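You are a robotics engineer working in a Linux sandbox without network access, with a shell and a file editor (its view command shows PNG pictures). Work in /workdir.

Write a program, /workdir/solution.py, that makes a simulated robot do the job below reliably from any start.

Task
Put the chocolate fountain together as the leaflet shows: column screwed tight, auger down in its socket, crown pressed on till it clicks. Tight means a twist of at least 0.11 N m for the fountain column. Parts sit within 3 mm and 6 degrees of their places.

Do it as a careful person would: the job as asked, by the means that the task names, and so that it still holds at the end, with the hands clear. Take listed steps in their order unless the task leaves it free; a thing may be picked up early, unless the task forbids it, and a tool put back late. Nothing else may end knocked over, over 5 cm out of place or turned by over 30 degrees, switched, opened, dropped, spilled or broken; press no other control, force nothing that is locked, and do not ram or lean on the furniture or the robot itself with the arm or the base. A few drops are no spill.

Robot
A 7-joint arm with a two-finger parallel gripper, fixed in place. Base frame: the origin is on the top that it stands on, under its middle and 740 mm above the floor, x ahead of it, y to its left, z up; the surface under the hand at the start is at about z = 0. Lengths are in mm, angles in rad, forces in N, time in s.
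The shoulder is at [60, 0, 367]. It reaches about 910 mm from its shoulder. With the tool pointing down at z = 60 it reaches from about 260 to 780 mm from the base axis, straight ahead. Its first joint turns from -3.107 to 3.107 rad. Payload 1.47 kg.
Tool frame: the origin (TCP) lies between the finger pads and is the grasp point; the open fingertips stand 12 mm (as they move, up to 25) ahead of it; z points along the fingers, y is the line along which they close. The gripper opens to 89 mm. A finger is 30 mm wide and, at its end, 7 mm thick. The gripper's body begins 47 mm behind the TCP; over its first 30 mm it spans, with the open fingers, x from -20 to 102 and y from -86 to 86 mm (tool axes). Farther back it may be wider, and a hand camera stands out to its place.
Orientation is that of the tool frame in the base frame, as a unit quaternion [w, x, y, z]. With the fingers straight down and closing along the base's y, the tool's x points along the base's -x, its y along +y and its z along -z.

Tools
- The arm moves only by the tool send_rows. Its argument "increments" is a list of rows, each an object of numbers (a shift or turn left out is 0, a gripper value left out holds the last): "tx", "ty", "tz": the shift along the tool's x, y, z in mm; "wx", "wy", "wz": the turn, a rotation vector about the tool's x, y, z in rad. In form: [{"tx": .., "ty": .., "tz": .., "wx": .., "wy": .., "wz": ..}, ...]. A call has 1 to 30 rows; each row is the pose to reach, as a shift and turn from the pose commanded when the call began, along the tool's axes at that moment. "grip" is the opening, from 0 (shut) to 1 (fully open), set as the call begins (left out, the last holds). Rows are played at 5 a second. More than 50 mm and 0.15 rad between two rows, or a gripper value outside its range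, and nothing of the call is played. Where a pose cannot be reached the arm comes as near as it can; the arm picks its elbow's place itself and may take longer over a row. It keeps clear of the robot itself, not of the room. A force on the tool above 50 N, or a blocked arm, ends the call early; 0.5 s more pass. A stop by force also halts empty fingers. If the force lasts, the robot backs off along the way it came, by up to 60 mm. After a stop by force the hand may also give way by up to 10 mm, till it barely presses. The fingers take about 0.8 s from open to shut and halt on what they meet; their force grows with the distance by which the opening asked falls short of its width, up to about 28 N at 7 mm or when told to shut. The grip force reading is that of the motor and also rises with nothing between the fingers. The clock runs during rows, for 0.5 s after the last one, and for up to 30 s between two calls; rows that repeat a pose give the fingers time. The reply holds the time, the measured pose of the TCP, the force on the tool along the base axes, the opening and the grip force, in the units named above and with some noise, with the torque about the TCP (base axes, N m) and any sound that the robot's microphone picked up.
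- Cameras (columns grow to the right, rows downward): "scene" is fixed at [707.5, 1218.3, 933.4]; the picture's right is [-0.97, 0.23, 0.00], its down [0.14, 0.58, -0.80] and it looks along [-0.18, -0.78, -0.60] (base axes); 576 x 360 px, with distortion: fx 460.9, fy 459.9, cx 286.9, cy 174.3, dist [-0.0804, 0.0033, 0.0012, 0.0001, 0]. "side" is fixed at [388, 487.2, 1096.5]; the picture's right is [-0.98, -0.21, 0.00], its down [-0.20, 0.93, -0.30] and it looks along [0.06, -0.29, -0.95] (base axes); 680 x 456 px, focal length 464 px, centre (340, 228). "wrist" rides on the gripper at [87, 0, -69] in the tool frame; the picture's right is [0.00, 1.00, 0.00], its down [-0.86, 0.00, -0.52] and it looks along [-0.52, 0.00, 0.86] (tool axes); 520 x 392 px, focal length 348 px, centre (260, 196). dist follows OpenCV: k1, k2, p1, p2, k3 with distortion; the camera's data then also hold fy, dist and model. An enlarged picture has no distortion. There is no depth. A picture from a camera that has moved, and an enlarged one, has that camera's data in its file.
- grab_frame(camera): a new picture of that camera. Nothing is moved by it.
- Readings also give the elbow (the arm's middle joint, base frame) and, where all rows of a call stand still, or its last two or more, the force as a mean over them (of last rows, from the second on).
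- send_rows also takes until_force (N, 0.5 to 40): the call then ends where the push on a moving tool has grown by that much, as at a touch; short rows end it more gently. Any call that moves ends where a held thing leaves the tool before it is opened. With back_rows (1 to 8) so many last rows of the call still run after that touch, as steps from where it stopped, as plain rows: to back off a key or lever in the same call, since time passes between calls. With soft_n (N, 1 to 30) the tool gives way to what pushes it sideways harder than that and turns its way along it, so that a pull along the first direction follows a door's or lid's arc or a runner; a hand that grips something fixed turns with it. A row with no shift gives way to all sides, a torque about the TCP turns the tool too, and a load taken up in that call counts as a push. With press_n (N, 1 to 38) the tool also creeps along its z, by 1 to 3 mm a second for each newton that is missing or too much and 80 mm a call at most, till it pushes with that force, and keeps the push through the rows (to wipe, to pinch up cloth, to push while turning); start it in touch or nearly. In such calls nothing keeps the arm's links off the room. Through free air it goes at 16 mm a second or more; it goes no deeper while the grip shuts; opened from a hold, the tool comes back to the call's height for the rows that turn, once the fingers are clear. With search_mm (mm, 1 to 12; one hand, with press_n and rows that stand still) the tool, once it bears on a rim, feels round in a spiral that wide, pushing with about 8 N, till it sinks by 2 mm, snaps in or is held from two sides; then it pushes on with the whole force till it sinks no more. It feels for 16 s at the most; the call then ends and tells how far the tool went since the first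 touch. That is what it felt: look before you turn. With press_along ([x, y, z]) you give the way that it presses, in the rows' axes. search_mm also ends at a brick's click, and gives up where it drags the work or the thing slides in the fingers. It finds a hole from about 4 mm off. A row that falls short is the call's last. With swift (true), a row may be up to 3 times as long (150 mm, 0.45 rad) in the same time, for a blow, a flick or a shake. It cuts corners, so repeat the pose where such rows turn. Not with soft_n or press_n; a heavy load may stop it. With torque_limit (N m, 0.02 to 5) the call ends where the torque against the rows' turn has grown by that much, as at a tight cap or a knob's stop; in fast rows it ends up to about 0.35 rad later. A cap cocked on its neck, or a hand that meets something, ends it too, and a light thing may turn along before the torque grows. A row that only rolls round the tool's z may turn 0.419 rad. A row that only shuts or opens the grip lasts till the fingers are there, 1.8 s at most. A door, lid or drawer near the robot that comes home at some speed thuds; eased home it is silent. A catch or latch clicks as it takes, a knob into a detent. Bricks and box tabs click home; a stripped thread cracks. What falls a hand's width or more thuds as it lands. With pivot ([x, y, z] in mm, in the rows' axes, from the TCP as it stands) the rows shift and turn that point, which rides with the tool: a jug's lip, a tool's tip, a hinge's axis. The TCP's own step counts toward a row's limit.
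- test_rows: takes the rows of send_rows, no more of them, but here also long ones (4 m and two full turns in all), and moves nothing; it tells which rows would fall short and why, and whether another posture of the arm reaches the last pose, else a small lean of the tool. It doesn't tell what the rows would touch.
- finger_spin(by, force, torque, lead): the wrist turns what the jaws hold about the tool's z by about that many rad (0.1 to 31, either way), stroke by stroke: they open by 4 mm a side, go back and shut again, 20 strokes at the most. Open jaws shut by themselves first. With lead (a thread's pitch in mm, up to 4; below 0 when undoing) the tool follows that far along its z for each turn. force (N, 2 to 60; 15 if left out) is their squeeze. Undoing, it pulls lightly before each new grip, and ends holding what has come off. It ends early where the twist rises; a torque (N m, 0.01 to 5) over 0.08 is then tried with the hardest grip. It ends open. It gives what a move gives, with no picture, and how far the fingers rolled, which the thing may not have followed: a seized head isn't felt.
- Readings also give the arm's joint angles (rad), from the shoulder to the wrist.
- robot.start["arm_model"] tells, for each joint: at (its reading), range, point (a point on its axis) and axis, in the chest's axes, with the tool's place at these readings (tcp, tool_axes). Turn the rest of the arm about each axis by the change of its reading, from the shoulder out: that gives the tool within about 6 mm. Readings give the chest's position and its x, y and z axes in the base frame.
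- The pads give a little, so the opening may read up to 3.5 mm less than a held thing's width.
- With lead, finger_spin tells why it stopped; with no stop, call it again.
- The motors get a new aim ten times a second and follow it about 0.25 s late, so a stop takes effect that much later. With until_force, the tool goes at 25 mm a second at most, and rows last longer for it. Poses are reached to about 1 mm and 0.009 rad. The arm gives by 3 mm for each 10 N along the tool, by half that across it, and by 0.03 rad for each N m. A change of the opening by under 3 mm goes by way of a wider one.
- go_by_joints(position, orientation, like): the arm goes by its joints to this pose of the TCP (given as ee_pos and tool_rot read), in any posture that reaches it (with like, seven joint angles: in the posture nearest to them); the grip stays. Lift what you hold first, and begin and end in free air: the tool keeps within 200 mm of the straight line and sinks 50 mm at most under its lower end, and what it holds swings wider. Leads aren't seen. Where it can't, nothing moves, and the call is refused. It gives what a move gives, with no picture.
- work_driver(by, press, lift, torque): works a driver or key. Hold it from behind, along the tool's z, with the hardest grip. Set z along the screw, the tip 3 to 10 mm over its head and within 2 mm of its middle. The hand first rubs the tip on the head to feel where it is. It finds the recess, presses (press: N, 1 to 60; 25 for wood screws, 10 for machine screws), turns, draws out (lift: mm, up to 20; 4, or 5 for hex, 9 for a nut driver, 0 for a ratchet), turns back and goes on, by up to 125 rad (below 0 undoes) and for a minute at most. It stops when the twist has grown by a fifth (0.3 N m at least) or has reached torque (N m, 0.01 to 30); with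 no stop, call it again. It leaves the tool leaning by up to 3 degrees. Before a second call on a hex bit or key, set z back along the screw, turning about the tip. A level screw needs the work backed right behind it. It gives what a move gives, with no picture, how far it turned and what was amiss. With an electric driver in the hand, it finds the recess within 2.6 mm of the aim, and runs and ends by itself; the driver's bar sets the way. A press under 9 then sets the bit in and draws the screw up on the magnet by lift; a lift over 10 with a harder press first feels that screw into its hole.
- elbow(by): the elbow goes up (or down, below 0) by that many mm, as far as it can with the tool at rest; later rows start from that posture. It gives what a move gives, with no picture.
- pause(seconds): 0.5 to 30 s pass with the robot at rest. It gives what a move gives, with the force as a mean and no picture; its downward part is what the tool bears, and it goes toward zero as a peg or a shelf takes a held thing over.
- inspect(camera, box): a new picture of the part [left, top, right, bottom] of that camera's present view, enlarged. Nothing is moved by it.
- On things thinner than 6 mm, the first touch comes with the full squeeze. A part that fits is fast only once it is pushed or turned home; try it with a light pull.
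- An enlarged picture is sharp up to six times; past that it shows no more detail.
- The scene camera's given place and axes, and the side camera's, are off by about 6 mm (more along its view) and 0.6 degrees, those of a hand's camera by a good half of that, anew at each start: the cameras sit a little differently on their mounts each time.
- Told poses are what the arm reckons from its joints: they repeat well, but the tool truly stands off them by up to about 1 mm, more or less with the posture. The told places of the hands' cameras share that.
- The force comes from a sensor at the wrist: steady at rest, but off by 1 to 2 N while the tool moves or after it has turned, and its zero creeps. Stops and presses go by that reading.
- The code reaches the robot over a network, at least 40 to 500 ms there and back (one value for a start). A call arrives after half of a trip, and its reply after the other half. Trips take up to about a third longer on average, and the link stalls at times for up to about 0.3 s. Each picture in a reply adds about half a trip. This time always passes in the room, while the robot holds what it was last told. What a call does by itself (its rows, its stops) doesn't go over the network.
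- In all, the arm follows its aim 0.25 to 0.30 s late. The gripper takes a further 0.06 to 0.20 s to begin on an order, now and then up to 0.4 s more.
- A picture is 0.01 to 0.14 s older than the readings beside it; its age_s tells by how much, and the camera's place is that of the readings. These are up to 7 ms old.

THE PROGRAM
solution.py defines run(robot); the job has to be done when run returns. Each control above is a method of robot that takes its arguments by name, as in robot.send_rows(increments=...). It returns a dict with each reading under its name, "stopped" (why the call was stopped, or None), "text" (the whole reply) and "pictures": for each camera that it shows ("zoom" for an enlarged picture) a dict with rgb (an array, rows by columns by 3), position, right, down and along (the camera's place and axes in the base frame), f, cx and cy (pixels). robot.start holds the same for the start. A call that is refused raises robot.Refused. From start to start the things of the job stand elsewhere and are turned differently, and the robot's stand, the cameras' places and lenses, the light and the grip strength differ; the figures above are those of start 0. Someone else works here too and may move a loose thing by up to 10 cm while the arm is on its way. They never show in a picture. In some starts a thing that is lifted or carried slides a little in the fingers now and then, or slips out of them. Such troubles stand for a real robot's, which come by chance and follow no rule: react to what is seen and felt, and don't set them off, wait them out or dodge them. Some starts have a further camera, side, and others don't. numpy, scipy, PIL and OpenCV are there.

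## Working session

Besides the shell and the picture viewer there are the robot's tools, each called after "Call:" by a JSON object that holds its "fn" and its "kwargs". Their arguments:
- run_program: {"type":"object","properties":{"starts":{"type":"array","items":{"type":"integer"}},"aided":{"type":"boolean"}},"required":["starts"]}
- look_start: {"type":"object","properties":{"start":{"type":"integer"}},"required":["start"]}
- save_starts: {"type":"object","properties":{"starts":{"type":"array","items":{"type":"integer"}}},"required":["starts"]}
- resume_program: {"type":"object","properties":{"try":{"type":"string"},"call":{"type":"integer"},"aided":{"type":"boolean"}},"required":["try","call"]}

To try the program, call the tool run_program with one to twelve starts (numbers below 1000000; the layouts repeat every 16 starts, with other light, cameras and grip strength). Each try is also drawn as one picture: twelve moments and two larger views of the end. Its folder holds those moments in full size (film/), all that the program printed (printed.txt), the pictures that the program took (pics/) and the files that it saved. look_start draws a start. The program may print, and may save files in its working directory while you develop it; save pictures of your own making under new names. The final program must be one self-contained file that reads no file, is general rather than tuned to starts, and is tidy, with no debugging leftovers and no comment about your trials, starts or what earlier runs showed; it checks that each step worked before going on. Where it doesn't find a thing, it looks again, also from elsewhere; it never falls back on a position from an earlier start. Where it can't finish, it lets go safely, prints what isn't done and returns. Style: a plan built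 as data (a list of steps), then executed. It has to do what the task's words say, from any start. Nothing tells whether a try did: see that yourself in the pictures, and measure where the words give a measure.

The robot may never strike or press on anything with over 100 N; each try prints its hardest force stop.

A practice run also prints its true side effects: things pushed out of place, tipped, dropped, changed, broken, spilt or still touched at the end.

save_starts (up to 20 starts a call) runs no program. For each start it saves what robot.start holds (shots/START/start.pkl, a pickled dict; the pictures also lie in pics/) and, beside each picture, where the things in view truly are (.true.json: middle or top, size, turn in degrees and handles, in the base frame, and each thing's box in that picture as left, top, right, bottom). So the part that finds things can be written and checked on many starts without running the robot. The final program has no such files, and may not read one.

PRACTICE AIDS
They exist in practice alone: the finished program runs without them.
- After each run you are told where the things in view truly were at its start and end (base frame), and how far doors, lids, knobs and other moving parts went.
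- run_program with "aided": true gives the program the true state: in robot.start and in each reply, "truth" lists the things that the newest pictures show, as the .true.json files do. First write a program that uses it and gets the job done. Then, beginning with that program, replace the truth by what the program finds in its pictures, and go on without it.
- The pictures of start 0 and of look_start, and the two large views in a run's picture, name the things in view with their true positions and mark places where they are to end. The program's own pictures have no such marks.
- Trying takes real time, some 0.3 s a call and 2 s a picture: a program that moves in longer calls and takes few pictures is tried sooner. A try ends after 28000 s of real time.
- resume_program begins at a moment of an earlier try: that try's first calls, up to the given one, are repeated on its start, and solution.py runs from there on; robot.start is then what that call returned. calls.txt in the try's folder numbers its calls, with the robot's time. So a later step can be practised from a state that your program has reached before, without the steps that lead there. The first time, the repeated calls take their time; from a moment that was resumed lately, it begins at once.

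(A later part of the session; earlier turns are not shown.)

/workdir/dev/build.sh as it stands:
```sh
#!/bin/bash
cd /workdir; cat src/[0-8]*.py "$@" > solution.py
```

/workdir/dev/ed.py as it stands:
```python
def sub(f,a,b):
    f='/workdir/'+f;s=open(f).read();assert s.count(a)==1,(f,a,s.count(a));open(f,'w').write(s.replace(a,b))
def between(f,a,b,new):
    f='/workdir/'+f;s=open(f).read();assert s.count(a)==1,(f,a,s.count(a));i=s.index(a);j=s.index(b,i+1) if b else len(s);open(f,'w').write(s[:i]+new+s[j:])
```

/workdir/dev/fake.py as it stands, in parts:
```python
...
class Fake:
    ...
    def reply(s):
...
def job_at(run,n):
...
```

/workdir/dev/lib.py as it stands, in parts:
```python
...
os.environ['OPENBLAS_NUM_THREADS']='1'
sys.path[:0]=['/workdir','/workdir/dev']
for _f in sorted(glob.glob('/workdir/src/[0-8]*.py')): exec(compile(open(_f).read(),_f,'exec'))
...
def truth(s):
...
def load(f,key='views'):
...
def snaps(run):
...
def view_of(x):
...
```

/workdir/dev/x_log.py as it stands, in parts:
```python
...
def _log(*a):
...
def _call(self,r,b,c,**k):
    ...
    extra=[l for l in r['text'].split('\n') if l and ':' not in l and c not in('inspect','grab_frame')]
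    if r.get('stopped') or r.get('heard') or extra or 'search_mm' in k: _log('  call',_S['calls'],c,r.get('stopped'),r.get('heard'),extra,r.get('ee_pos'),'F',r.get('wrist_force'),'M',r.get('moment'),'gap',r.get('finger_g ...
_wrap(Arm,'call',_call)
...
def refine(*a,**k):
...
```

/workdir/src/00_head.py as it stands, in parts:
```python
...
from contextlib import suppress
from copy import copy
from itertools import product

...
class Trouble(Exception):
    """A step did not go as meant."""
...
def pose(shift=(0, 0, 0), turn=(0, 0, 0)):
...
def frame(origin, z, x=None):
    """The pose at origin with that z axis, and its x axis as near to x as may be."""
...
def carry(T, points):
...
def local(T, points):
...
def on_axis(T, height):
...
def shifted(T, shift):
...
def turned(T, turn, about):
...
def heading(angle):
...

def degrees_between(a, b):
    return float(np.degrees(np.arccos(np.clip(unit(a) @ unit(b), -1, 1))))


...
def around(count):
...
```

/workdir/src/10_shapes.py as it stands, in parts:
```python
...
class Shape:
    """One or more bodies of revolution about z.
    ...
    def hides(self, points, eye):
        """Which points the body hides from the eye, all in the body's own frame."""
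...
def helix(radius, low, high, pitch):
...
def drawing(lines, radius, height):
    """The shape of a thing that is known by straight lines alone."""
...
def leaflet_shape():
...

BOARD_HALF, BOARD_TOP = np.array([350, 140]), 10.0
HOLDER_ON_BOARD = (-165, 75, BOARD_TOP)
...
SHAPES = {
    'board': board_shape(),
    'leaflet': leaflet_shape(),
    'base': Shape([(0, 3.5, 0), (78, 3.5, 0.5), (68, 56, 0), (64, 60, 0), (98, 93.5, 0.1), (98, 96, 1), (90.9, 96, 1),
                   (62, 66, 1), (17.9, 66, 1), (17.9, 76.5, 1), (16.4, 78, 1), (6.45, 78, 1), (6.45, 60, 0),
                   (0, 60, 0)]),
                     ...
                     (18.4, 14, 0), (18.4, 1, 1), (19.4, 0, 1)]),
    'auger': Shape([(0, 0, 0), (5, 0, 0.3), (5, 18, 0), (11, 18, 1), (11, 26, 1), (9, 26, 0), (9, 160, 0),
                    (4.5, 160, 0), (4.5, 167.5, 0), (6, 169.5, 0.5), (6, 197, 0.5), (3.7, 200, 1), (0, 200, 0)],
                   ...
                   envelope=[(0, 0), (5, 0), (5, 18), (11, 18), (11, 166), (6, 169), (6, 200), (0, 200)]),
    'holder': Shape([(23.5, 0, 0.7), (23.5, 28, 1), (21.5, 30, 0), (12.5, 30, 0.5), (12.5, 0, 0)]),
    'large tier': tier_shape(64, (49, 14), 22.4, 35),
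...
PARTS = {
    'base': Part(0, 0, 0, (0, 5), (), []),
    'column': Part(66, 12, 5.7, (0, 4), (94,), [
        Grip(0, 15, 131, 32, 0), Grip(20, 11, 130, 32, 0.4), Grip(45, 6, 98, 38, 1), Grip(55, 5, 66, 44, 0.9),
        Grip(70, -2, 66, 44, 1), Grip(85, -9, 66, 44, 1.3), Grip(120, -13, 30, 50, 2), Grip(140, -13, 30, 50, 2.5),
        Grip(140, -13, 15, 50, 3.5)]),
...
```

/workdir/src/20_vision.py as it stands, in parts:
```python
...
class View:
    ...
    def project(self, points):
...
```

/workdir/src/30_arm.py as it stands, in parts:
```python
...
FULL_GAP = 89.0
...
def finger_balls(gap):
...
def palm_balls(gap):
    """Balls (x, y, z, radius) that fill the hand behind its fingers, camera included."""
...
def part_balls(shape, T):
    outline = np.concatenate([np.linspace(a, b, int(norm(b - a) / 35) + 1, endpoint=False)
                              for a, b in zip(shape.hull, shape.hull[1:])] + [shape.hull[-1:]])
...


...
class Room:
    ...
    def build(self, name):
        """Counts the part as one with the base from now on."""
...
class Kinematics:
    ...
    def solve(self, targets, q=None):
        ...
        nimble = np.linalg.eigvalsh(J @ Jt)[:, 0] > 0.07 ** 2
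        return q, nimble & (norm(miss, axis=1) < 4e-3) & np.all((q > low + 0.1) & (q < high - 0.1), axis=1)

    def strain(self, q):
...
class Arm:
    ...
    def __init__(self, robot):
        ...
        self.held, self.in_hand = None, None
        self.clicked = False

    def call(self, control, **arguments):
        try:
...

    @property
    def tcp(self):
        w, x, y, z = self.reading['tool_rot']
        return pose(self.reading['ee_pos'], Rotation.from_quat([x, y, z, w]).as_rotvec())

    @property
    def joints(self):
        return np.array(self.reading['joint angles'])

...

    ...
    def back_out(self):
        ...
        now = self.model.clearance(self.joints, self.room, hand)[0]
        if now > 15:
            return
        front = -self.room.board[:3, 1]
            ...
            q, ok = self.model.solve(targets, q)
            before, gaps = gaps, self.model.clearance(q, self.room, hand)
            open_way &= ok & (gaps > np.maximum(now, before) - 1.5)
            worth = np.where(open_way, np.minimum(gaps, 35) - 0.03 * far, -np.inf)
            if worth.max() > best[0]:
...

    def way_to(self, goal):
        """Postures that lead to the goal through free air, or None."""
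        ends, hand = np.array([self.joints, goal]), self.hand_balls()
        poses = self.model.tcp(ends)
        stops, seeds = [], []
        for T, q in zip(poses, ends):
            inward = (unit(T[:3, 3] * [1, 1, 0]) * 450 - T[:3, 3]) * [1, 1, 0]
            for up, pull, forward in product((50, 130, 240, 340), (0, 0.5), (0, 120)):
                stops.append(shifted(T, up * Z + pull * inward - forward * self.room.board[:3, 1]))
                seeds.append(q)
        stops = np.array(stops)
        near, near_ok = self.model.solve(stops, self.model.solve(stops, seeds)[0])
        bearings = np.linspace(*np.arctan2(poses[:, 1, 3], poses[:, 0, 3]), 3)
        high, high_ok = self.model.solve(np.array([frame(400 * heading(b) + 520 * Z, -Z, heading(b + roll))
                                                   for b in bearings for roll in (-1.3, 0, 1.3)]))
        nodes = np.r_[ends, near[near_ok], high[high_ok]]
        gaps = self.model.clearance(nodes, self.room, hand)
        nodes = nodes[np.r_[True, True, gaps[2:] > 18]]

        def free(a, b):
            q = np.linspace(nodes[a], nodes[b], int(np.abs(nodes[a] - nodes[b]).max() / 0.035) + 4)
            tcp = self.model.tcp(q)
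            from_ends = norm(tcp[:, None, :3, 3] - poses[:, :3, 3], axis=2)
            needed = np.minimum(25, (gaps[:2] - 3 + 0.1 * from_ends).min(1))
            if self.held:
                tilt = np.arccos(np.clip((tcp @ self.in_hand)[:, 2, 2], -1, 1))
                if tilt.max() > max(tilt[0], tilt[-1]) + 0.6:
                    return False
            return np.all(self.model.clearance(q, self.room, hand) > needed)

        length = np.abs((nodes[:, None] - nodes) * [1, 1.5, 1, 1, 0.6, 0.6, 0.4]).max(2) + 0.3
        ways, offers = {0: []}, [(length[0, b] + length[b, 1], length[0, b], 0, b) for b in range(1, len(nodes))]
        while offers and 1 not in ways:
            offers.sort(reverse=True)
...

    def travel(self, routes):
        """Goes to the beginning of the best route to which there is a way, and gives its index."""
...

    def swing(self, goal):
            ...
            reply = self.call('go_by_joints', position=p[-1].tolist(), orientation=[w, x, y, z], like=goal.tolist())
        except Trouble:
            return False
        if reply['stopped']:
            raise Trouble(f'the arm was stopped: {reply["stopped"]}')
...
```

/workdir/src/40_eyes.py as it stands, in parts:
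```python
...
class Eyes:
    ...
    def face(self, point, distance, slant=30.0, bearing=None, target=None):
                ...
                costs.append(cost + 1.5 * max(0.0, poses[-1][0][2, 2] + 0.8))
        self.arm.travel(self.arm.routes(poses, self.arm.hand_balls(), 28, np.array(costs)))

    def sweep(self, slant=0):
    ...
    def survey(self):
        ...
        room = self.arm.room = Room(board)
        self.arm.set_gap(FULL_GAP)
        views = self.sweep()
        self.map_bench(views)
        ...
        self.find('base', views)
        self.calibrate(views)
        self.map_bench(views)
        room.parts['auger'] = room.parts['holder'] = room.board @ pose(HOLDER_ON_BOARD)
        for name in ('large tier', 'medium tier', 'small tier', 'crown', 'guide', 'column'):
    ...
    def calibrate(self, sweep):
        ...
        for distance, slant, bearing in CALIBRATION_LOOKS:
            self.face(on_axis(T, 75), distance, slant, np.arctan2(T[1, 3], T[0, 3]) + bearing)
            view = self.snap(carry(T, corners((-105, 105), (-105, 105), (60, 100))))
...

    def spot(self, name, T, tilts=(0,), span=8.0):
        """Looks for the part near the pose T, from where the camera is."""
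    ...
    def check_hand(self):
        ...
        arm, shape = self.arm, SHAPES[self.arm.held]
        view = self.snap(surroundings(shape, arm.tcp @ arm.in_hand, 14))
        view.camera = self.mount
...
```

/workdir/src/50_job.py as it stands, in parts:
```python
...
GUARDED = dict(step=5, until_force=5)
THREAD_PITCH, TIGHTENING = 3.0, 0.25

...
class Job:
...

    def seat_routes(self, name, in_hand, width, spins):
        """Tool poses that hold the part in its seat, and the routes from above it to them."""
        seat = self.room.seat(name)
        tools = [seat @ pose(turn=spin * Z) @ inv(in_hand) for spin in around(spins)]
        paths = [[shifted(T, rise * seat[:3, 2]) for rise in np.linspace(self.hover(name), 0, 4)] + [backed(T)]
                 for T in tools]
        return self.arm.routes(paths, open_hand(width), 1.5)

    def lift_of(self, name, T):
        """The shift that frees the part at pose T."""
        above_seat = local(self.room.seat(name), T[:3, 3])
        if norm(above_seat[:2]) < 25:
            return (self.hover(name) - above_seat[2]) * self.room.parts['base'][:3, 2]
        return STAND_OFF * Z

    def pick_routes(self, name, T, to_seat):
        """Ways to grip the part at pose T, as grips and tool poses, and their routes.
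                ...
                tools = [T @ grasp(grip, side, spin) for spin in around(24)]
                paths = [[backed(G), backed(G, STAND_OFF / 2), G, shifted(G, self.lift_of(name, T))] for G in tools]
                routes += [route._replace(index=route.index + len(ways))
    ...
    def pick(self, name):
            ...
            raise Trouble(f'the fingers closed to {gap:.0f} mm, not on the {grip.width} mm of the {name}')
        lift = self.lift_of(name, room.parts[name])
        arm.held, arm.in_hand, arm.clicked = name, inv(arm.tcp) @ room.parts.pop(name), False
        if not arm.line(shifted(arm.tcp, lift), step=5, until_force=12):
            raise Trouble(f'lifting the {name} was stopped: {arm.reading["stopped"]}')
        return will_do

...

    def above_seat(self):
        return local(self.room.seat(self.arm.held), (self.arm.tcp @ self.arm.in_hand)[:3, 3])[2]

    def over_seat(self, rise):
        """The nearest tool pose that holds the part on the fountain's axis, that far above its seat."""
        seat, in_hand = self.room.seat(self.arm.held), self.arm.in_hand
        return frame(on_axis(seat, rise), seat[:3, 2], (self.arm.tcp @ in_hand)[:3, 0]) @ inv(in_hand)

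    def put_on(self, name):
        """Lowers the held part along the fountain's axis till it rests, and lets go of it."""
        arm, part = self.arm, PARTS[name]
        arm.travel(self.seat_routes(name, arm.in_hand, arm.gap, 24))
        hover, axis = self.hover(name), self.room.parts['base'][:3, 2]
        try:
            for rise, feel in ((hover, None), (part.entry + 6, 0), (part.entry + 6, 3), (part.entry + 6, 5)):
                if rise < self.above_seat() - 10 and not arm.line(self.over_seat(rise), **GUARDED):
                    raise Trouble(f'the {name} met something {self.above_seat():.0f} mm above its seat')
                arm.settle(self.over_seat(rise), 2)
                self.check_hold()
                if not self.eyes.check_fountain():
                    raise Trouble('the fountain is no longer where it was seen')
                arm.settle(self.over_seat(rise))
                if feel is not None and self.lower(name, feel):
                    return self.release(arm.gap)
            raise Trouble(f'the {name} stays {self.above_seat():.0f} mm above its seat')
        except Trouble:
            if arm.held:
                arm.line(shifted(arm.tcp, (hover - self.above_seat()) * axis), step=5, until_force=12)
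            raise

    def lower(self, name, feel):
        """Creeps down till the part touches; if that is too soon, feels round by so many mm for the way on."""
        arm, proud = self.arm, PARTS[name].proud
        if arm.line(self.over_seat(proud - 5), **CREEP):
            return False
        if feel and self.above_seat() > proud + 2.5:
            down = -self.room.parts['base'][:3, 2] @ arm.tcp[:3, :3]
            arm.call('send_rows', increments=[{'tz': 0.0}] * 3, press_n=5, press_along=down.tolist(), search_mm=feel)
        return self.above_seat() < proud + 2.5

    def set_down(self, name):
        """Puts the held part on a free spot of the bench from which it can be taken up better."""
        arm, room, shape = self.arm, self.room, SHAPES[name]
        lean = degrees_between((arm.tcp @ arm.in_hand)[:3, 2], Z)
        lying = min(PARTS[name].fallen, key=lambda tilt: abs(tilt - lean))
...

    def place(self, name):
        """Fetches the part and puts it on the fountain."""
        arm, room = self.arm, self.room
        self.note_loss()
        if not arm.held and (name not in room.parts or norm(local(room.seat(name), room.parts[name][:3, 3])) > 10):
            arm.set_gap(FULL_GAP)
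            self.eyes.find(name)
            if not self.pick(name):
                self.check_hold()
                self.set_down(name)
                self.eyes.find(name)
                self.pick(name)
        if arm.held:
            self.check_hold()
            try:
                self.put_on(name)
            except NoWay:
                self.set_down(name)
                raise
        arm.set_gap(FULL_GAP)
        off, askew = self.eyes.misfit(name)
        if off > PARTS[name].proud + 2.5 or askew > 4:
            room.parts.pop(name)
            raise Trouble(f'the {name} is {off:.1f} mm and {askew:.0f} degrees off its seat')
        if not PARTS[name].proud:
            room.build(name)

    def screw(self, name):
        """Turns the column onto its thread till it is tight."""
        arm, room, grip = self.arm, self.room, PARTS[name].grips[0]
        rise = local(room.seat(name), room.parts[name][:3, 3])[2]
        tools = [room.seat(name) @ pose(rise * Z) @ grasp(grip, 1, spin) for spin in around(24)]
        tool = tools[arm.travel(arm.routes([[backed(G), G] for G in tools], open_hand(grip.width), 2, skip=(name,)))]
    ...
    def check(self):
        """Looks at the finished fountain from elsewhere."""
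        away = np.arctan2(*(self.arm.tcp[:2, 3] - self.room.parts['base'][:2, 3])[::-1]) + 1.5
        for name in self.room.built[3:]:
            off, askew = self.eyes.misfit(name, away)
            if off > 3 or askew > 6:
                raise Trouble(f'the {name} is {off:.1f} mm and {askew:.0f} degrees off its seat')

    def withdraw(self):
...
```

Call:
{"fn": "resume_program", "kwargs": {"try": "011_start14", "call": 22, "aided": true}}

```text
start 14: the program ran to its end; ended at 233 s after 65 calls; force stops 0; side effects: fountain auger is still touched; picture: runs/024_start14/film.png
truly, at the start (base frame, mm): fountain base middle [500.0, -230.0, 58.0], turned 180.0 degrees; fountain auger middle [665.0, -330.0, 110.0], turned 180.0 degrees; large fountain tier middle [801.0, -233.0, 28.0], turned 79.0 degrees; medium fountain tier middle [194.0, -310.0, 26.0], turned 166.0 degrees; small fountain tier middle [330.0, -185.0, 24.0], turned 180.0 degrees; auger guide middle [215.0, -180.0, 26.0], turned 180.0 degrees; fountain column middle [342.0, -274.0, 93.0], turned 123.0 degrees; fountain crown middle [649.0, -98.0, 20.0], turned 173.0 degrees; red work board middle [500.0, -255.0, 20.0], turned 180.0 degrees
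truly, at the end (base frame, mm): fountain base middle [500.0, -230.0, 58.0], turned 179.0 degrees; fountain auger middle [500.0, -231.0, 170.0], turned 180.0 degrees; large fountain tier middle [801.0, -233.0, 28.0], turned 79.0 degrees; medium fountain tier middle [194.0, -310.0, 26.0], turned 166.0 degrees; small fountain tier middle [330.0, -185.0, 24.0], turned 180.0 degrees; auger guide middle [215.0, -180.0, 26.0], turned 180.0 degrees; fountain column middle [500.0, -230.0, 159.0], turned 123.0 degrees; fountain crown middle [649.0, -98.0, 20.0], turned 173.0 degrees; red work board middle [500.0, -255.0, 20.0], turned 180.0 degrees; chocolate fountain leaflet middle [790.0, -512.0, 133.0], turned 180.0 degrees
80 [ 0.1   0.7  80.18] [-0.07  0.08 -0.4 ] [0.0, -0.03, 0.0]
60 [-0.1  -0.   59.68] [-0.1   0.01 -0.19] [0.01, -0.03, 0.0]
50 [-0.5  -0.4  49.98] [ 0.09  0.01 -0.36] [-0.01, 0.02, 0.0]
40 [ 0.4   0.6  40.58] [-0.02 -0.01 -0.32] [0.0, 0.01, 0.0]
30 [-0.5  -0.5  28.68] [ 0.15 -0.01 -0.18] [0.0, 0.04, 0.0]
22 [ 0.1   0.2  22.28] [-0.14 -0.01 -0.46] [0.0, -0.03, 0.0]
[('fountain auger', [500.0, -231.0, 193.0], -180.0, 1)]
0 0 0 [ 0.4  -0.2  -0.62] [-0.07  0.09  0.3 ] [0.01, 0.02, 0.01]
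15 0 0 [ 0.5  -0.3  -0.52] [-0.04  0.13  0.3 ] [0.0, -0.01, 0.0]
30 0 0 [ 0.3  -0.   12.68] [ 0.33 -0.64  0.26] [-0.12, -0.07, 0.0]
45 0 0 [ 0.4  -0.6   0.88] [0.19 0.05 0.41] [0.05, -0.02, -0.01]
60 0 0 [-0.4   0.2   0.68] [ 0.15 -0.43  0.31] [-0.04, -0.02, 0.0]
0 1 0 [ 1.7  -0.6   0.78] [-0.1   0.05  0.33] [0.04, 0.02, 0.01]
0 -1 0 [-1.    0.3   0.78] [ 0.26 -0.6   0.26] [-0.05, -0.09, 0.0]
0 0 1 [0.1  0.4  0.78] [ 0.04 -0.1   0.31] [-0.04, 0.0, 0.0]
0 0 -1 [ 0.7  -1.2   0.98] [-0.04  0.01  0.32] [0.09, -0.03, 0.0]
```

```bash
cd /workdir && cat > dev/t11.py <<'E'
from lib import *
rows=[]
for s in (14,1):
    S=snaps(f'021_start{s}');T=pose(S[14]['parts']['base'][:3,3],np.radians(truth(s)['base']['yaw'])*Z)
    a=np.radians(np.arange(-180,180,.25));h=np.arange(58,0,-.5);r=np.interp(h,(3.5,56),(78,68))
    P=np.stack([r[:,None]*np.cos(a),r[:,None]*np.sin(a),h[:,None]+0*a],-1)
    for n in (8,9,10,12,13):
        v=view_of(S[n]);v.camera=S[n]['tcp']@S[14]['mount']
        im=cv2.remap(v.rgb[...,::-1].copy(),v.project(carry(T,P)).astype(np.float32),None,cv2.INTER_LINEAR)
        im=(255*(im/255.)**.6).astype(np.uint8)
        im[SHAPES['base'].hides(P.reshape(-1,3),local(T,v.eye)).reshape(P.shape[:2])]=(90,0,0)
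        im[:4,::120]=(0,255,255);rows.append(im)
cv2.imwrite('/workdir/v/a.png',np.vstack(rows))
E
python3 dev/t11.py
```

```text
(no output)
```

View /workdir/v/a.png

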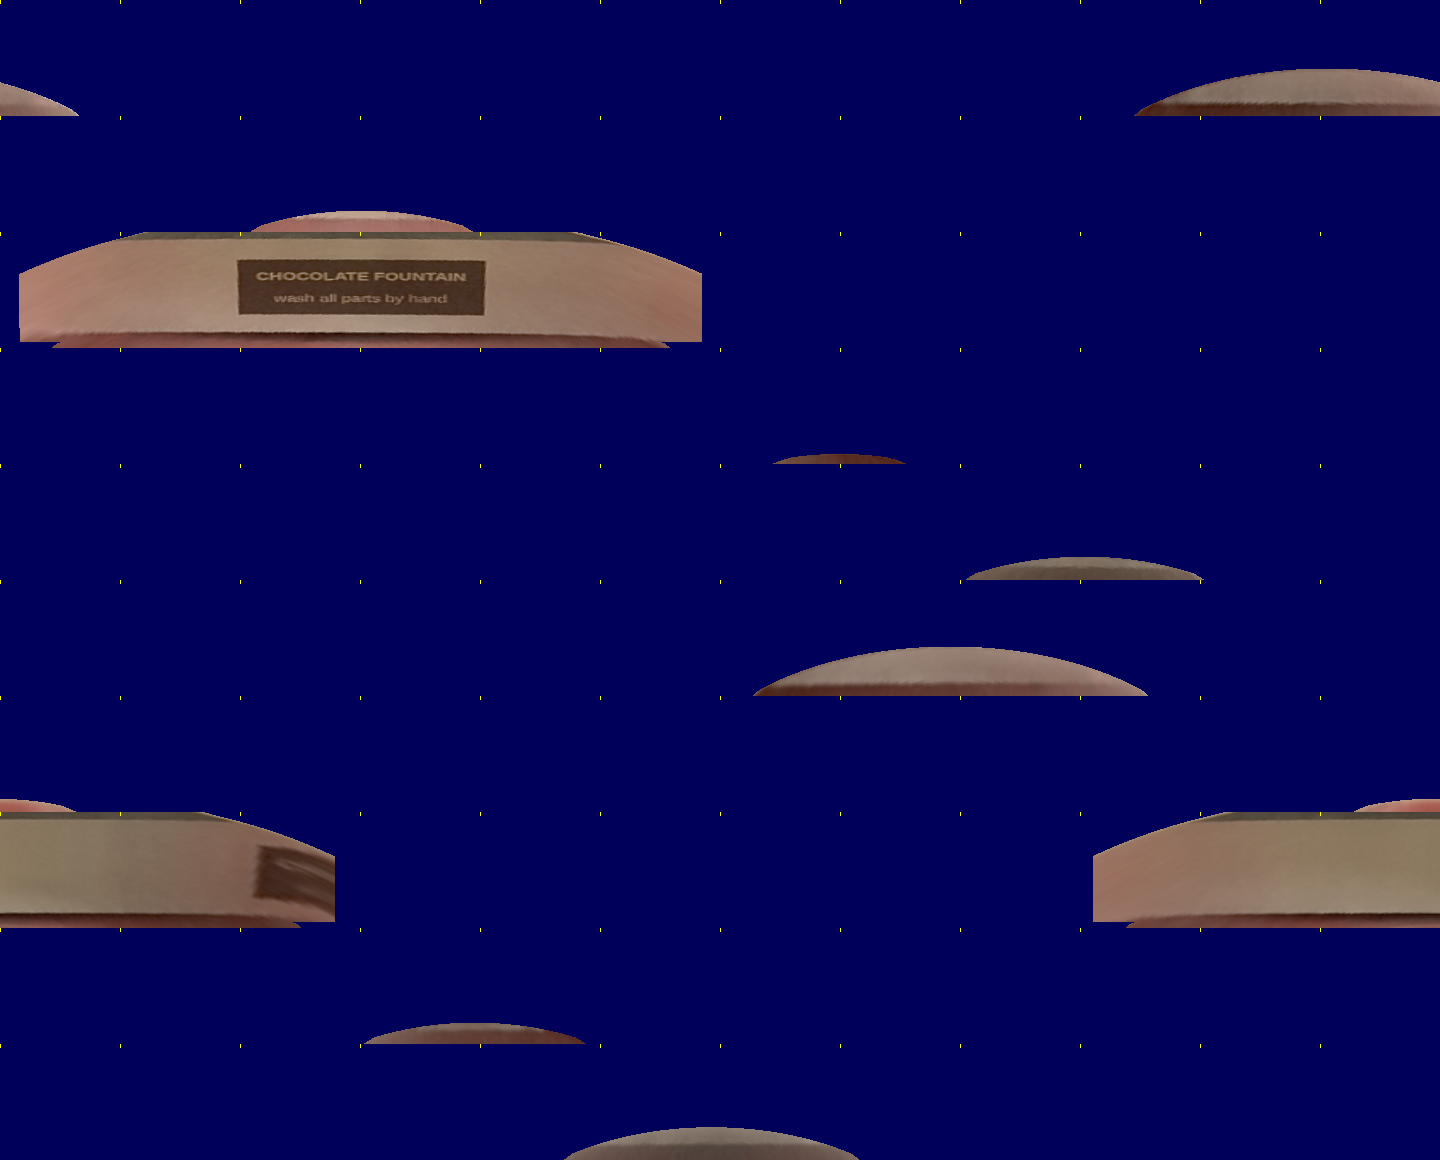

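```bash
cd /workdir && cat > dev/t12.py <<'E'
from lib import *
def plate(r0,r1,h0,h1,w):
    rim=[r*heading(np.radians(a-90))+h*Z for r,h,way in ((r0,h0,1),(r1,h1,-1)) for a in np.linspace(-w,w,9)*way]
    return drawing(list(zip(rim,rim[1:]+rim[:1])),75,44)
D=[]
for f in sorted(glob.glob('/workdir/runs/020*/survey.pkl')):
    s=int(f.split('start')[1].split('/')[0]);d,vs=load(f[14:],'cv')
    D+=[(s,v,T) for v,T in zip(vs,d['fits']) if degrees_between(v.eye-on_axis(T,75),Z)>50]
for s in (1,4,9,14):
    S=snaps(f'021_start{s}')
    for n in (10,13):
        v=view_of(S[n]);v.camera=S[n]['tcp']@S[15]['mount'];T=refine([v],SHAPES['base'],S[15]['parts']['base']).pose
        if degrees_between(v.eye-on_axis(T,75),Z)>50:D.append((s,v,T))
how=dict(slack=(.1,.1,.1,1e-4,1e-4,.1),blur=2.5)
def yaw(T,s): return (np.degrees(np.arctan2(T[1,0],T[0,0]))-truth(s)['base']['yaw']+180)%360-180
for p in [(75.5,70.3,16.5,44,31),(74.5,69.3,15.5,43,31),(76.5,71.3,17.5,45,30.5),(73.5,68.3,14.5,42,31.5),(74.5,71.3,15.5,45,31),(77.5,72.3,18.5,46,30),(78.5,73.3,19.5,47,30)]:
    sh=plate(*p);o=[]
    for s,v,T in D:
        r=refine([v],sh,frame(T[:3,3],T[:3,2],heading(np.radians(truth(s)['base']['yaw']))),[(SHAPES['base'],T)],**how);o.append((r.score,yaw(r.pose,s)))
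    print(p,np.array(o)[:,0].mean().round(2),np.array(o)[:,0],np.array(o)[:,1].round(1))
E
python3 dev/t12.py
```

```text
(75.5, 70.3, 16.5, 44, 31) 0.53 [0.75 0.   0.   0.54 0.77 0.02 0.68 0.79 0.37 0.83 0.8  0.83] [-0.1 -0.1  0.1 -1.4  0.  -0.7  0.2  0.1  5.3 -0.1 -0.  -0.3]
(74.5, 69.3, 15.5, 43, 31) 0.0 [0. 0. 0. 0. 0. 0. 0. 0. 0. 0. 0. 0.] [ 0.  -0.1 -0.  -0.  -0.   0.  -0.  -0.   0.  -0.  -0.  -0. ]
(76.5, 71.3, 17.5, 45, 30.5) 0.61 [0.68 0.   0.47 0.69 0.71 0.5  0.59 0.75 0.56 0.8  0.75 0.81] [-0.1 -0.1  3.4 -0.8  0.  -4.5  0.2  0.   2.  -0.1 -0.1 -0.3]
(73.5, 68.3, 14.5, 42, 31.5) 0.0 [0. 0. 0. 0. 0. 0. 0. 0. 0. 0. 0. 0.] [ 0.  -0.1 -0.  -0.  -0.   0.  -0.  -0.   0.  -0.  -0.  -0. ]
(74.5, 71.3, 15.5, 45, 31) 0.48 [0.65 0.   0.   0.59 0.66 0.15 0.62 0.68 0.33 0.69 0.67 0.7 ] [-0.1 -0.1 -1.2 -1.3 -0.  -9.4  0.1  0.2  4.3 -0.1 -0.  -0.3]
(77.5, 72.3, 18.5, 46, 30) 0.54 [0.6  0.   0.5  0.58 0.63 0.43 0.52 0.66 0.48 0.73 0.67 0.74] [-0.1 -0.1  3.8 -0.2  0.   1.6  0.3 -0.   0.1 -0.  -0.  -0.3]
(78.5, 73.3, 19.5, 47, 30) 0.47 [0.57 0.   0.3  0.56 0.6  0.32 0.5  0.59 0.24 0.66 0.62 0.68] [ 0.9 -0.1 -1.6  0.1  1.1  4.5  1.2  0.6 -2.3  0.9  0.9  0.6]
```

```bash
cd /workdir && python3 - <<'E'
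import sys;sys.path[:0]=['/workdir/dev']
from ed import *
between('src/10_shapes.py',"    'auger': Shape(","    'holder'","""    'auger': Shape([(0, 0, 0), (5, 0, 0.3), (5, 18, 0), (11.4, 18, 1), (11.4, 26, 1), (9, 26, 0), (9, 160, 0),
                    (4.5, 160, 0), (4.5, 167.5, 0), (6.1, 169.5, 0.5), (6.1, 197, 0.5), (3.7, 200, 1), (0, 200, 0)],
                   fins=helix(11.4, 29, 164, 20), fin_thickness=0.4, spin_period=2 * np.pi,
                   envelope=[(0, 0), (5, 0), (5, 18), (11.4, 18), (11.4, 166), (6, 169), (6, 200), (0, 200)]),
""")
sub('src/10_shapes.py',"BOARD_HALF, BOARD_TOP = np",'''def name_plate_shape():
    rim = [r * heading(np.radians(way * angle - 90)) + h * Z
           for r, h, way in ((76, 17, 1), (70.8, 44.5, -1)) for angle in np.linspace(-30.7, 30.7, 9)]
    return drawing(list(zip(rim, rim[1:] + rim[:1])), 76, 44)


BOARD_HALF, BOARD_TOP = np''')
sub('src/10_shapes.py',"    'leaflet': leaflet_shape(),\n","    'leaflet': leaflet_shape(),\n    'name plate': name_plate_shape(),\n")
sub('src/40_eyes.py',"        self.calibrate(views)\n","        self.calibrate(views)\n        self.read_name_plate()\n")
sub('src/40_eyes.py',"    def spot(self,",'''    def read_name_plate(self):
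        """Tells by its name plate how the base, and with it the auger's six-sided socket, is turned."""
        base, shape = self.room.parts['base'], SHAPES['name plate']
        front, best = -self.room.board[:3, 1], -1.0
        for _ in range(4):
            self.face(on_axis(base, 50), 280, 90, bearing_of(front))
            view = self.snap(surroundings(SHAPES['base'], base, 0))
            score, T = max((refine([view], shape, base @ pose(turn=spin * Z), [(SHAPES['base'], base)], blur=2.5,
                                   slack=(0.1, 0.1, 0.1, 1e-4, 1e-4, 0.1)) for spin in around(72)),
                           key=lambda sight: sight.score)
            front = -T[:3, 1] if score > 0.5 else heading(bearing_of(front) + 1.7)
            facing = front @ heading(bearing_of(view.eye - base[:3, 3]))
            if score > 0.5 and facing > best:
                self.room.parts['base'], best = frame(base[:3, 3], base[:3, 2], T[:3, 0]), facing
            if best > 0.5:
                break

    def spot(self,''')
sub('src/00_head.py',"def degrees_between",'''def bearing_of(v):
    return np.arctan2(v[1], v[0])


def degrees_between''')
sub('src/40_eyes.py',"np.arctan2(T[1, 3], T[0, 3]) + bearing","bearing_of(T[:3, 3]) + bearing")
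sub('src/50_job.py',"np.arctan2(*(self.arm.tcp[:2, 3] - self.room.parts['base'][:2, 3])[::-1]) + 1.5","bearing_of(self.arm.tcp[:3, 3] - self.room.parts['base'][:3, 3]) + 1.5")
sub('src/30_arm.py',"int(norm(b - a) / 35) + 1","int(norm(b - a) / 20) + 1")
sub('src/30_arm.py',"        if now > 15:\n","        if now > 20:\n")
sub('src/30_arm.py',"""            before, gaps = gaps, self.model.clearance(q, self.room, hand)
            open_way &= ok & (gaps > np.maximum(now, before) - 1.5)
""","""            before, gaps = gaps, self.model.clearance(q, self.room, hand)
            open_way &= ok & (gaps > np.minimum(np.maximum(now, before) - 2, 10))
""")
sub('src/00_head.py',"from copy import copy\n","from functools import cache\n")
between('src/30_arm.py',"    def way_to(self, goal):","    def travel(",'''    def way_to(self, goal):
        """Postures that lead to the goal through free air, by up to two stops, or None."""
        ends, hand = np.array([self.joints, goal]), self.hand_balls()
        poses, end_gaps = self.model.tcp(ends), self.model.clearance(ends, self.room, hand)

        def fit(q):
            tcp = self.model.tcp(q)
            from_ends = norm(tcp[:, None, :3, 3] - poses[:, :3, 3], axis=2)
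            needed = np.minimum(25, (end_gaps - 3 + 0.15 * np.maximum(from_ends - 50, 0)).min(1))
            good = self.model.within_limits(q) & (self.model.clearance(q, self.room, hand) > needed)
            if self.held:
                tilts, end_tilts = (np.arccos(np.clip((T @ self.in_hand)[:, 2, 2], -1, 1)) for T in (tcp, poses))
                good &= tilts < end_tilts.max() + 0.6
            return good

        @cache
        def free(a, b):
            return fit(np.linspace(nodes[a], nodes[b], int(np.abs(nodes[a] - nodes[b]).max() / 0.035) + 4)[1:]).all()

        shifts = [up * Z - forward * self.room.board[:3, 1] for up, forward in product((50, 130, 240), (0, 120))]
        raised = np.array([shifted(T, shift) for T in poses for shift in shifts])
        stops = self.model.solve(raised, np.repeat(ends, len(shifts), axis=0))[0]
        scatter = self.chance.normal(size=(500, 7)) * [0.3, 0.4, 0.1, 0.5, 0.3, 0.5, 0.4]
        stops = np.r_[stops, ends[0] + self.chance.random((500, 1)) * (ends[1] - ends[0]) + scatter]
        nodes = np.r_[ends, stops[fit(stops)][:60]]
        length = np.abs((nodes[:, None] - nodes) * [1, 1.5, 1, 1, 0.6, 0.6, 0.4]).max(2) + 0.3
        chains = [(0, *stops, 1) for count in range(3) for stops in permutations(range(2, len(nodes)), count)]
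        for chain in sorted(chains, key=lambda chain: length[chain[:-1], chain[1:]].sum()):
            if free(*chain[-2:]) and all(map(free, chain, chain[1:])):
                return nodes[list(chain[1:])]
        return None

''')
sub('src/00_head.py',"import product","import permutations, product")
sub('src/30_arm.py',"        self.clicked = False\n","        self.clicked = False\n        self.chance = np.random.default_rng(0)\n")
sub('src/30_arm.py',"& np.all((q > low + 0.1) & (q < high - 0.1), axis=1)\n","""& self.within_limits(q)

    def within_limits(self, q):
        return np.all((q > self.limits[0] + 0.06) & (q < self.limits[1] - 0.06), axis=1)
""")
sub('src/30_arm.py',"""        except Trouble:
            return False
        if reply['stopped']""","""        except Trouble:
            return np.abs(goal - q[0]).max() > 0.4 and self.swing(q[6]) and self.swing(goal)
        if reply['stopped']""")

between('src/50_job.py',"    def seat_routes(","    def pick_routes",'''    def seat_routes(self, name, in_hand, width, spins):
        """Routes from above that bring the part, held so, to its seat; six-sided parts best in line with the base."""
        seat = self.room.seat(name)
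        tools = [seat @ pose(turn=spin * Z) @ inv(in_hand) for spin in around(spins)]
        paths = [[shifted(T, rise * seat[:3, 2]) for rise in np.linspace(self.hover(name), 0, 4)] + [backed(T)]
                 for T in tools]
        out_of_line = np.abs(np.sin(3 * around(spins))) * bool(SHAPES[name].spin_period)
        return self.arm.routes(paths, open_hand(width), 1.5, 3 * out_of_line)

    def threaded(self, name, T):
        """Whether the part at pose T is on the fountain, at whatever height."""
        p = local(self.room.seat(name), T[:3, 3])
        return norm(p[:2]) < 10 and p[2] < self.hover(name) - 15 and T[2, 2] > 0.8

''')
sub('src/50_job.py',"shifted(G, self.lift_of(name, T))]","shifted(G, STAND_OFF * Z)]")
between('src/50_job.py',"        lift = self.lift_of","        return will_do","""        arm.held, arm.in_hand, arm.clicked = name, inv(arm.tcp) @ room.parts.pop(name), False
        if not self.threaded(name, arm.part) and not arm.line(shifted(arm.tcp, STAND_OFF * Z), **LIFTING):
            raise Trouble(f'lifting the {name} was stopped: {arm.reading["stopped"]}')
""")
sub('src/50_job.py',"THREAD_PITCH, TIGHT","LIFTING = dict(step=5, until_force=12)\nTHREAD_PITCH, TIGHT")
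sub('src/30_arm.py',"""    @property
    def joints(self):""","""    @property
    def part(self):
        \"\"\"The pose of the held part.\"\"\"
        return self.tcp @ self.in_hand

    @property
    def joints(self):""")
between('src/50_job.py',"    def above_seat(self):","    def set_down",'''    def above_seat(self):
        return local(self.room.seat(self.arm.held), self.arm.part[:3, 3])[2]

    def over_seat(self, rise, spin=0.0):
        """The tool pose that holds the part on the fountain's axis, that far above its seat and turned by spin."""
        seat = self.room.seat(self.arm.held)
        T = frame(on_axis(seat, rise), seat[:3, 2], self.arm.part[:3, 0])
        return T @ pose(turn=spin * Z) @ inv(self.arm.in_hand)

    def aim(self, spin=0.0):
        """Looks at the held part and the fountain, and brings their axes into line."""
        self.check_hold()
        if not self.eyes.check_fountain():
            raise Trouble('the fountain is no longer where it was seen')
        self.arm.settle(self.over_seat(self.above_seat(), spin))

    def put_on(self, name):
        """Lowers the held part along the fountain's axis till it rests, and lets go of it."""
        arm, hover, entry = self.arm, self.hover(name), PARTS[name].entry
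        if not self.threaded(name, arm.part):
            arm.travel(self.seat_routes(name, arm.in_hand, arm.gap, 24))
        try:
            if self.above_seat() > entry + 12:
                self.aim()
                arm.line(self.over_seat(entry + 6), **GUARDED)
            for spin, feel in ((0, 0), (0.45, 0), (0, 3), (-0.7, 5)):
                if arm.reading['stopped']:
                    self.note_loss()
                    arm.line(self.over_seat(self.above_seat() + 8), **LIFTING)
                self.aim(spin * (name == 'auger'))
                if self.lower(name, feel):
                    return self.release(arm.gap)
            raise Trouble(f'the {name} stays {self.above_seat():.0f} mm above its seat')
        except Trouble:
            if arm.held:
                arm.line(shifted(arm.tcp, (hover - self.above_seat()) * self.room.parts['base'][:3, 2]), **LIFTING)
            raise

    def lower(self, name, feel):
        """Creeps down till the part touches; if that is too soon, feels round by so many mm for the way on."""
        arm, proud = self.arm, PARTS[name].proud
        touched = not arm.line(self.over_seat(proud - 5), **CREEP)
        self.note_loss()
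        if feel and self.above_seat() > proud + 2.5:
            down = -self.room.parts['base'][:3, 2] @ arm.tcp[:3, :3]
            arm.call('send_rows', increments=[{'tz': 0.0}] * 3, press_n=5, press_along=down.tolist(), search_mm=feel)
        return touched and self.above_seat() < proud + 2.5

''')
for f in ('src/50_job.py','src/40_eyes.py'):
    s=open(f).read().replace('(arm.tcp @ arm.in_hand)','arm.part').replace('arm.tcp @ arm.in_hand','arm.part');open(f,'w').write(s)
between('src/50_job.py',"    def place(self, name):","    def screw",'''    def place(self, name):
        """Fetches the part and puts it on the fountain."""
        arm, room = self.arm, self.room
        self.note_loss()
        if not arm.held:
            arm.set_gap(FULL_GAP)
            self.eyes.find(name)
            if norm(local(room.seat(name), room.parts[name][:3, 3])) < PARTS[name].proud + 5:
                with suppress(Trouble):
                    return self.verify(name, PARTS[name].proud)
            if not self.pick(name):
                self.check_hold()
                self.set_down(name)
                self.eyes.find(name)
                self.pick(name)
        self.check_hold()
        try:
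            self.put_on(name)
        except NoWay:
            self.set_down(name)
            raise
        self.verify(name, PARTS[name].proud)

    def verify(self, name, proud=0.0, bearing=None):
        """Sees that the part sits in its seat, or proud of it by no more than that."""
        off, askew = self.eyes.misfit(name, bearing)
        if off > proud + 2.2 or askew > 4:
            raise Trouble(f'the {name} is {off:.1f} mm and {askew:.0f} degrees off its seat')
        if not proud and name not in self.room.built:
            self.room.build(name)

''')
sub('src/50_job.py',"""        off, askew = self.eyes.misfit(name)
        if off > 1.5 or askew > 2:
            raise Trouble(f'the {name} is {off:.1f} mm and {askew:.0f} degrees off its seat')
        room.build(name)
""","        self.verify(name)\n")
sub('src/50_job.py',"""        off, askew = self.eyes.misfit(name)
        if not arm.clicked or off > 2 or askew > 4:
            raise Trouble(f'the {name} has not clicked home')
        room.build(name)
""","""        if not arm.clicked:
            raise Trouble(f'the {name} has not clicked home')
        self.verify(name)
""")
sub('src/50_job.py',"""            off, askew = self.eyes.misfit(name, away)
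            if off > 3 or askew > 6:
                raise Trouble(f'the {name} is {off:.1f} mm and {askew:.0f} degrees off its seat')
""","            self.verify(name, bearing=away)\n")
sub('src/50_job.py',"""        if not arm.held:
            arm.set_gap(FULL_GAP)
""","        if not arm.held:\n")
sub('src/40_eyes.py',"""        self.arm.travel(self.arm.routes(poses, self.arm.hand_balls(), 28, np.array(costs)))
""","""        hand = np.r_[self.arm.hand_balls(), finger_balls(FULL_GAP), palm_balls(FULL_GAP)]
        self.arm.travel(self.arm.routes(poses, hand, 28, np.array(costs)))
        if not self.arm.held and self.arm.gap < FULL_GAP - 2:
            self.arm.set_gap(FULL_GAP)
""")
sub('src/40_eyes.py',"        self.arm.set_gap(FULL_GAP)\n        views","        views")
s=open('dev/x_log.py').read()
s=s.replace(""" t{degrees_between(T[:3,2],Z):.1f}\"""",""" t{degrees_between(T[:3,2],Z):.1f} yaw{np.degrees(bearing_of(T[:3,0])):.0f}\"""")
s=s.replace("c,r.get('stopped'),r.get('heard')","c,str(r.get('stopped')).replace('the force on the tool changed by as much as was asked','TOUCH').split('; the comm')[0],r.get('heard')")
s=s.replace("    if r.get('stopped') or r.get('heard')","    if c=='go_by_joints' and np.abs(self.joints-k['like']).max()>0.05: _log('  joints off',(self.joints-k['like']).round(2).tolist())\n    if r.get('stopped') or r.get('heard')")
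open('dev/x_log.py','w').write(s)
E
cat > dev/t10.py <<'E'
from fake import *
for run,n in (('021_start4',17),('021_start9',81),('021_start9',106)):
    job=job_at(run,n);a=job.arm
    R=job.seat_routes(a.held,a.in_hand,a.gap,24)
    a.back_out()
    for r in R[:3]:
        t=time.time();w=a.way_to(r.joints);print(w if w is None else a.model.tcp(w)[:,:3,3].round().tolist(),round(time.time()-t,1))
E
python3 dev/t10.py;dev/build.sh dev/x_log.py
```

```text
[[414.0, -342.0, 342.0], [400.0, -230.0, 287.0]] 0.1
[[523.0, -209.0, 365.0], [400.0, -230.0, 287.0]] 0.1
[[455.0, -284.0, 331.0], [400.0, -230.0, 287.0]] 0.1
[[157.0, -264.0, 147.0], [226.0, -173.0, 358.0], [452.0, -182.0, 343.0]] 0.2
[[199.0, -178.0, 232.0], [281.0, -38.0, 429.0], [453.0, -182.0, 343.0]] 0.5
[[261.0, -112.0, 252.0], [452.0, -63.0, 393.0], [451.0, -183.0, 343.0]] 0.2
[[185.0, -159.0, 173.0], [394.0, -184.0, 378.0], [453.0, -182.0, 343.0]] 0.4
[[202.0, -195.0, 162.0], [345.0, -106.0, 372.0], [453.0, -181.0, 343.0]] 0.5
None 1.3
```

```bash
cd /workdir && python3 - <<'E'
import sys;sys.path[:0]=['/workdir/dev']
from ed import *
sub('src/30_arm.py',"self.chance.normal(size=(500, 7)) * [0.3, 0.4, 0.1, 0.5, 0.3, 0.5, 0.4]","self.chance.normal([0, -0.2, 0, 0, 0, 0, 0], [0.3, 0.35, 0.15, 0.35, 0.3, 0.35, 0.4], (500, 7))")
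E
dev/build.sh dev/x_log.py
```

```text
(no output)
```

Call:
{"fn": "run_program", "kwargs": {"starts": [14,4,1,9]}}

```text
start 14: the program ran to its end; ended at 550 s after 249 calls; force stops 0; side effects: none; picture: runs/025_start14/film.png
truly, at the start (base frame, mm): fountain base middle [500.0, -230.0, 58.0], turned 180.0 degrees; fountain auger middle [665.0, -330.0, 110.0], turned 180.0 degrees; large fountain tier middle [801.0, -233.0, 28.0], turned 79.0 degrees; medium fountain tier middle [194.0, -310.0, 26.0], turned 166.0 degrees; small fountain tier middle [330.0, -185.0, 24.0], turned 180.0 degrees; auger guide middle [215.0, -180.0, 26.0], turned 180.0 degrees; fountain column middle [342.0, -274.0, 93.0], turned 123.0 degrees; fountain crown middle [649.0, -98.0, 20.0], turned 173.0 degrees; red work board middle [500.0, -255.0, 20.0], turned 180.0 degrees
truly, at the end (base frame, mm): fountain base middle [500.0, -230.0, 58.0], turned 179.0 degrees; fountain auger middle [500.0, -230.0, 170.0], turned -179.0 degrees; large fountain tier middle [499.0, -230.0, 136.0], turned -11.0 degrees; medium fountain tier middle [339.0, -230.0, 32.0], turned -18.0 degrees; small fountain tier middle [327.0, -183.0, 24.0], turned 180.0 degrees; auger guide middle [215.0, -180.0, 26.0], turned 180.0 degrees; fountain column middle [500.0, -230.0, 159.0], turned 121.0 degrees; fountain crown middle [649.0, -98.0, 20.0], turned 173.0 degrees; red work board middle [500.0, -255.0, 20.0], turned 180.0 degrees
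Trying to put on the medium tier: the arm was stopped: the held thing left the tool; the commanded pose is now the measured one.
Trying to put on the medium tier: the medium tier slipped out of the fingers.
Trying to put on the medium tier: there is no free way for the arm.
Trying to put on the medium tier: there is no free way for the arm.
Trying to put on the medium tier: there is no free way for the arm.
Trying to put on the medium tier: there is no free way for the arm.
Trying to put on the medium tier: there is no free way for the arm.
Not done: put on the medium tier; put on the small tier; set the crown on the column; press the crown till it clicks; put on the auger guide; check the fountain

start 4: the program ran to its end; ended at 842 s after 500 calls; force stops 0; side effects: none; picture: runs/025_start4/film.png
truly, at the start (base frame, mm): fountain base middle [400.0, -230.0, 58.0], turned 180.0 degrees; fountain auger middle [565.0, -330.0, 110.0], turned 180.0 degrees; large fountain tier middle [704.0, -184.0, 28.0], turned -146.0 degrees; medium fountain tier middle [202.0, -339.0, 26.0], turned 95.0 degrees; small fountain tier middle [59.0, -349.0, 24.0], turned 112.0 degrees; auger guide middle [169.0, -239.0, 26.0], turned -96.0 degrees; fountain column middle [454.0, -374.0, 93.0], turned 159.0 degrees; fountain crown middle [239.0, -145.0, 25.0], turned -118.0 degrees; red work board middle [400.0, -255.0, 20.0], turned 180.0 degrees
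truly, at the end (base frame, mm): fountain base middle [400.0, -230.0, 58.0], turned 180.0 degrees; fountain auger middle [400.0, -230.0, 170.0], turned 169.0 degrees; large fountain tier middle [399.0, -231.0, 136.0], turned 95.0 degrees; medium fountain tier middle [400.0, -231.0, 170.0], turned 95.0 degrees; small fountain tier middle [399.0, -231.0, 203.0], turned 142.0 degrees; auger guide middle [399.0, -230.0, 268.0], turned -60.0 degrees; fountain column middle [400.0, -230.0, 159.0], turned 143.0 degrees; fountain crown middle [400.0, -230.0, 244.0], turned -73.0 degrees; red work board middle [400.0, -255.0, 20.0], turned 180.0 degrees
Trying to put on the auger guide: the guide is inf mm and inf degrees off its seat.
The fountain is put together.

start 1: the program ran to its end; ended at 747 s after 485 calls; force stops 0; side effects: none; picture: runs/025_start1/film.png
truly, at the start (base frame, mm): fountain base middle [415.0, -191.0, 58.0], turned -88.0 degrees; fountain auger middle [590.0, -324.0, 110.0], turned -179.0 degrees; large fountain tier middle [677.0, -219.0, 28.0], turned 92.0 degrees; medium fountain tier middle [129.0, -280.0, 26.0], turned 167.0 degrees; small fountain tier middle [239.0, -126.0, 24.0], turned 79.0 degrees; auger guide middle [262.0, -313.0, 26.0], turned -145.0 degrees; fountain column middle [412.0, -376.0, 93.0], turned 32.0 degrees; fountain crown middle [703.0, -340.0, 25.0], turned 89.0 degrees; red work board middle [423.0, -253.0, 20.0], turned -179.0 degrees
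truly, at the end (base frame, mm): fountain base middle [415.0, -191.0, 58.0], turned -88.0 degrees; fountain auger middle [415.0, -192.0, 170.0], turned 147.0 degrees; large fountain tier middle [414.0, -191.0, 136.0], turned -14.0 degrees; medium fountain tier middle [415.0, -191.0, 170.0], turned -147.0 degrees; small fountain tier middle [415.0, -191.0, 203.0], turned 127.0 degrees; auger guide middle [417.0, -192.0, 268.0], turned -151.0 degrees; fountain column middle [415.0, -191.0, 159.0], turned 52.0 degrees; fountain crown middle [415.0, -191.0, 244.0], turned 135.0 degrees; red work board middle [423.0, -253.0, 20.0], turned -179.0 degrees
Trying to set the column on the base: the column does not show where it should be held.
Trying to set the column on the base: the column does not show where it should be held.
Trying to put on the large tier: lifting the large tier was stopped: stopped in row 15: the held thing left the tool; the commanded pose is now the measured one.
Trying to put on the large tier: the large tier slipped out of the fingers.
Trying to check the fountain: the guide is inf mm and inf degrees off its seat.
The fountain is put together.

start 9: the program ran to its end; ended at 800 s after 524 calls; force stops 0; side effects: none; picture: runs/025_start9/film.png
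truly, at the start (base frame, mm): fountain base middle [450.0, -180.0, 58.0], turned -180.0 degrees; fountain auger middle [615.0, -280.0, 110.0], turned 180.0 degrees; large fountain tier middle [732.0, -270.0, 28.0], turned 161.0 degrees; medium fountain tier middle [68.0, -262.0, 22.0], turned 25.0 degrees; small fountain tier middle [281.0, -66.0, 24.0], turned -126.0 degrees; auger guide middle [279.0, -237.0, 26.0], turned -60.0 degrees; fountain column middle [289.0, -326.0, 93.0], turned 98.0 degrees; fountain crown middle [599.0, -26.0, 15.0], turned 34.0 degrees; red work board middle [450.0, -205.0, 20.0], turned -180.0 degrees
truly, at the end (base frame, mm): fountain base middle [450.0, -180.0, 58.0], turned 180.0 degrees; fountain auger middle [450.0, -181.0, 170.0], turned -172.0 degrees; large fountain tier middle [450.0, -180.0, 136.0], turned 41.0 degrees; medium fountain tier middle [450.0, -180.0, 170.0], turned 133.0 degrees; small fountain tier middle [450.0, -180.0, 203.0], turned -172.0 degrees; auger guide middle [450.0, -181.0, 268.0], turned -61.0 degrees; fountain column middle [450.0, -180.0, 159.0], turned 143.0 degrees; fountain crown middle [450.0, -180.0, 244.0], turned -28.0 degrees; red work board middle [450.0, -205.0, 20.0], turned 180.0 degrees
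Trying to put on the medium tier: the medium tier is no longer where it was seen.
Trying to put on the auger guide: the guide is inf mm and inf degrees off its seat.
Trying to put on the auger guide: the guide is inf mm and inf degrees off its seat.
The fountain is put together.
```

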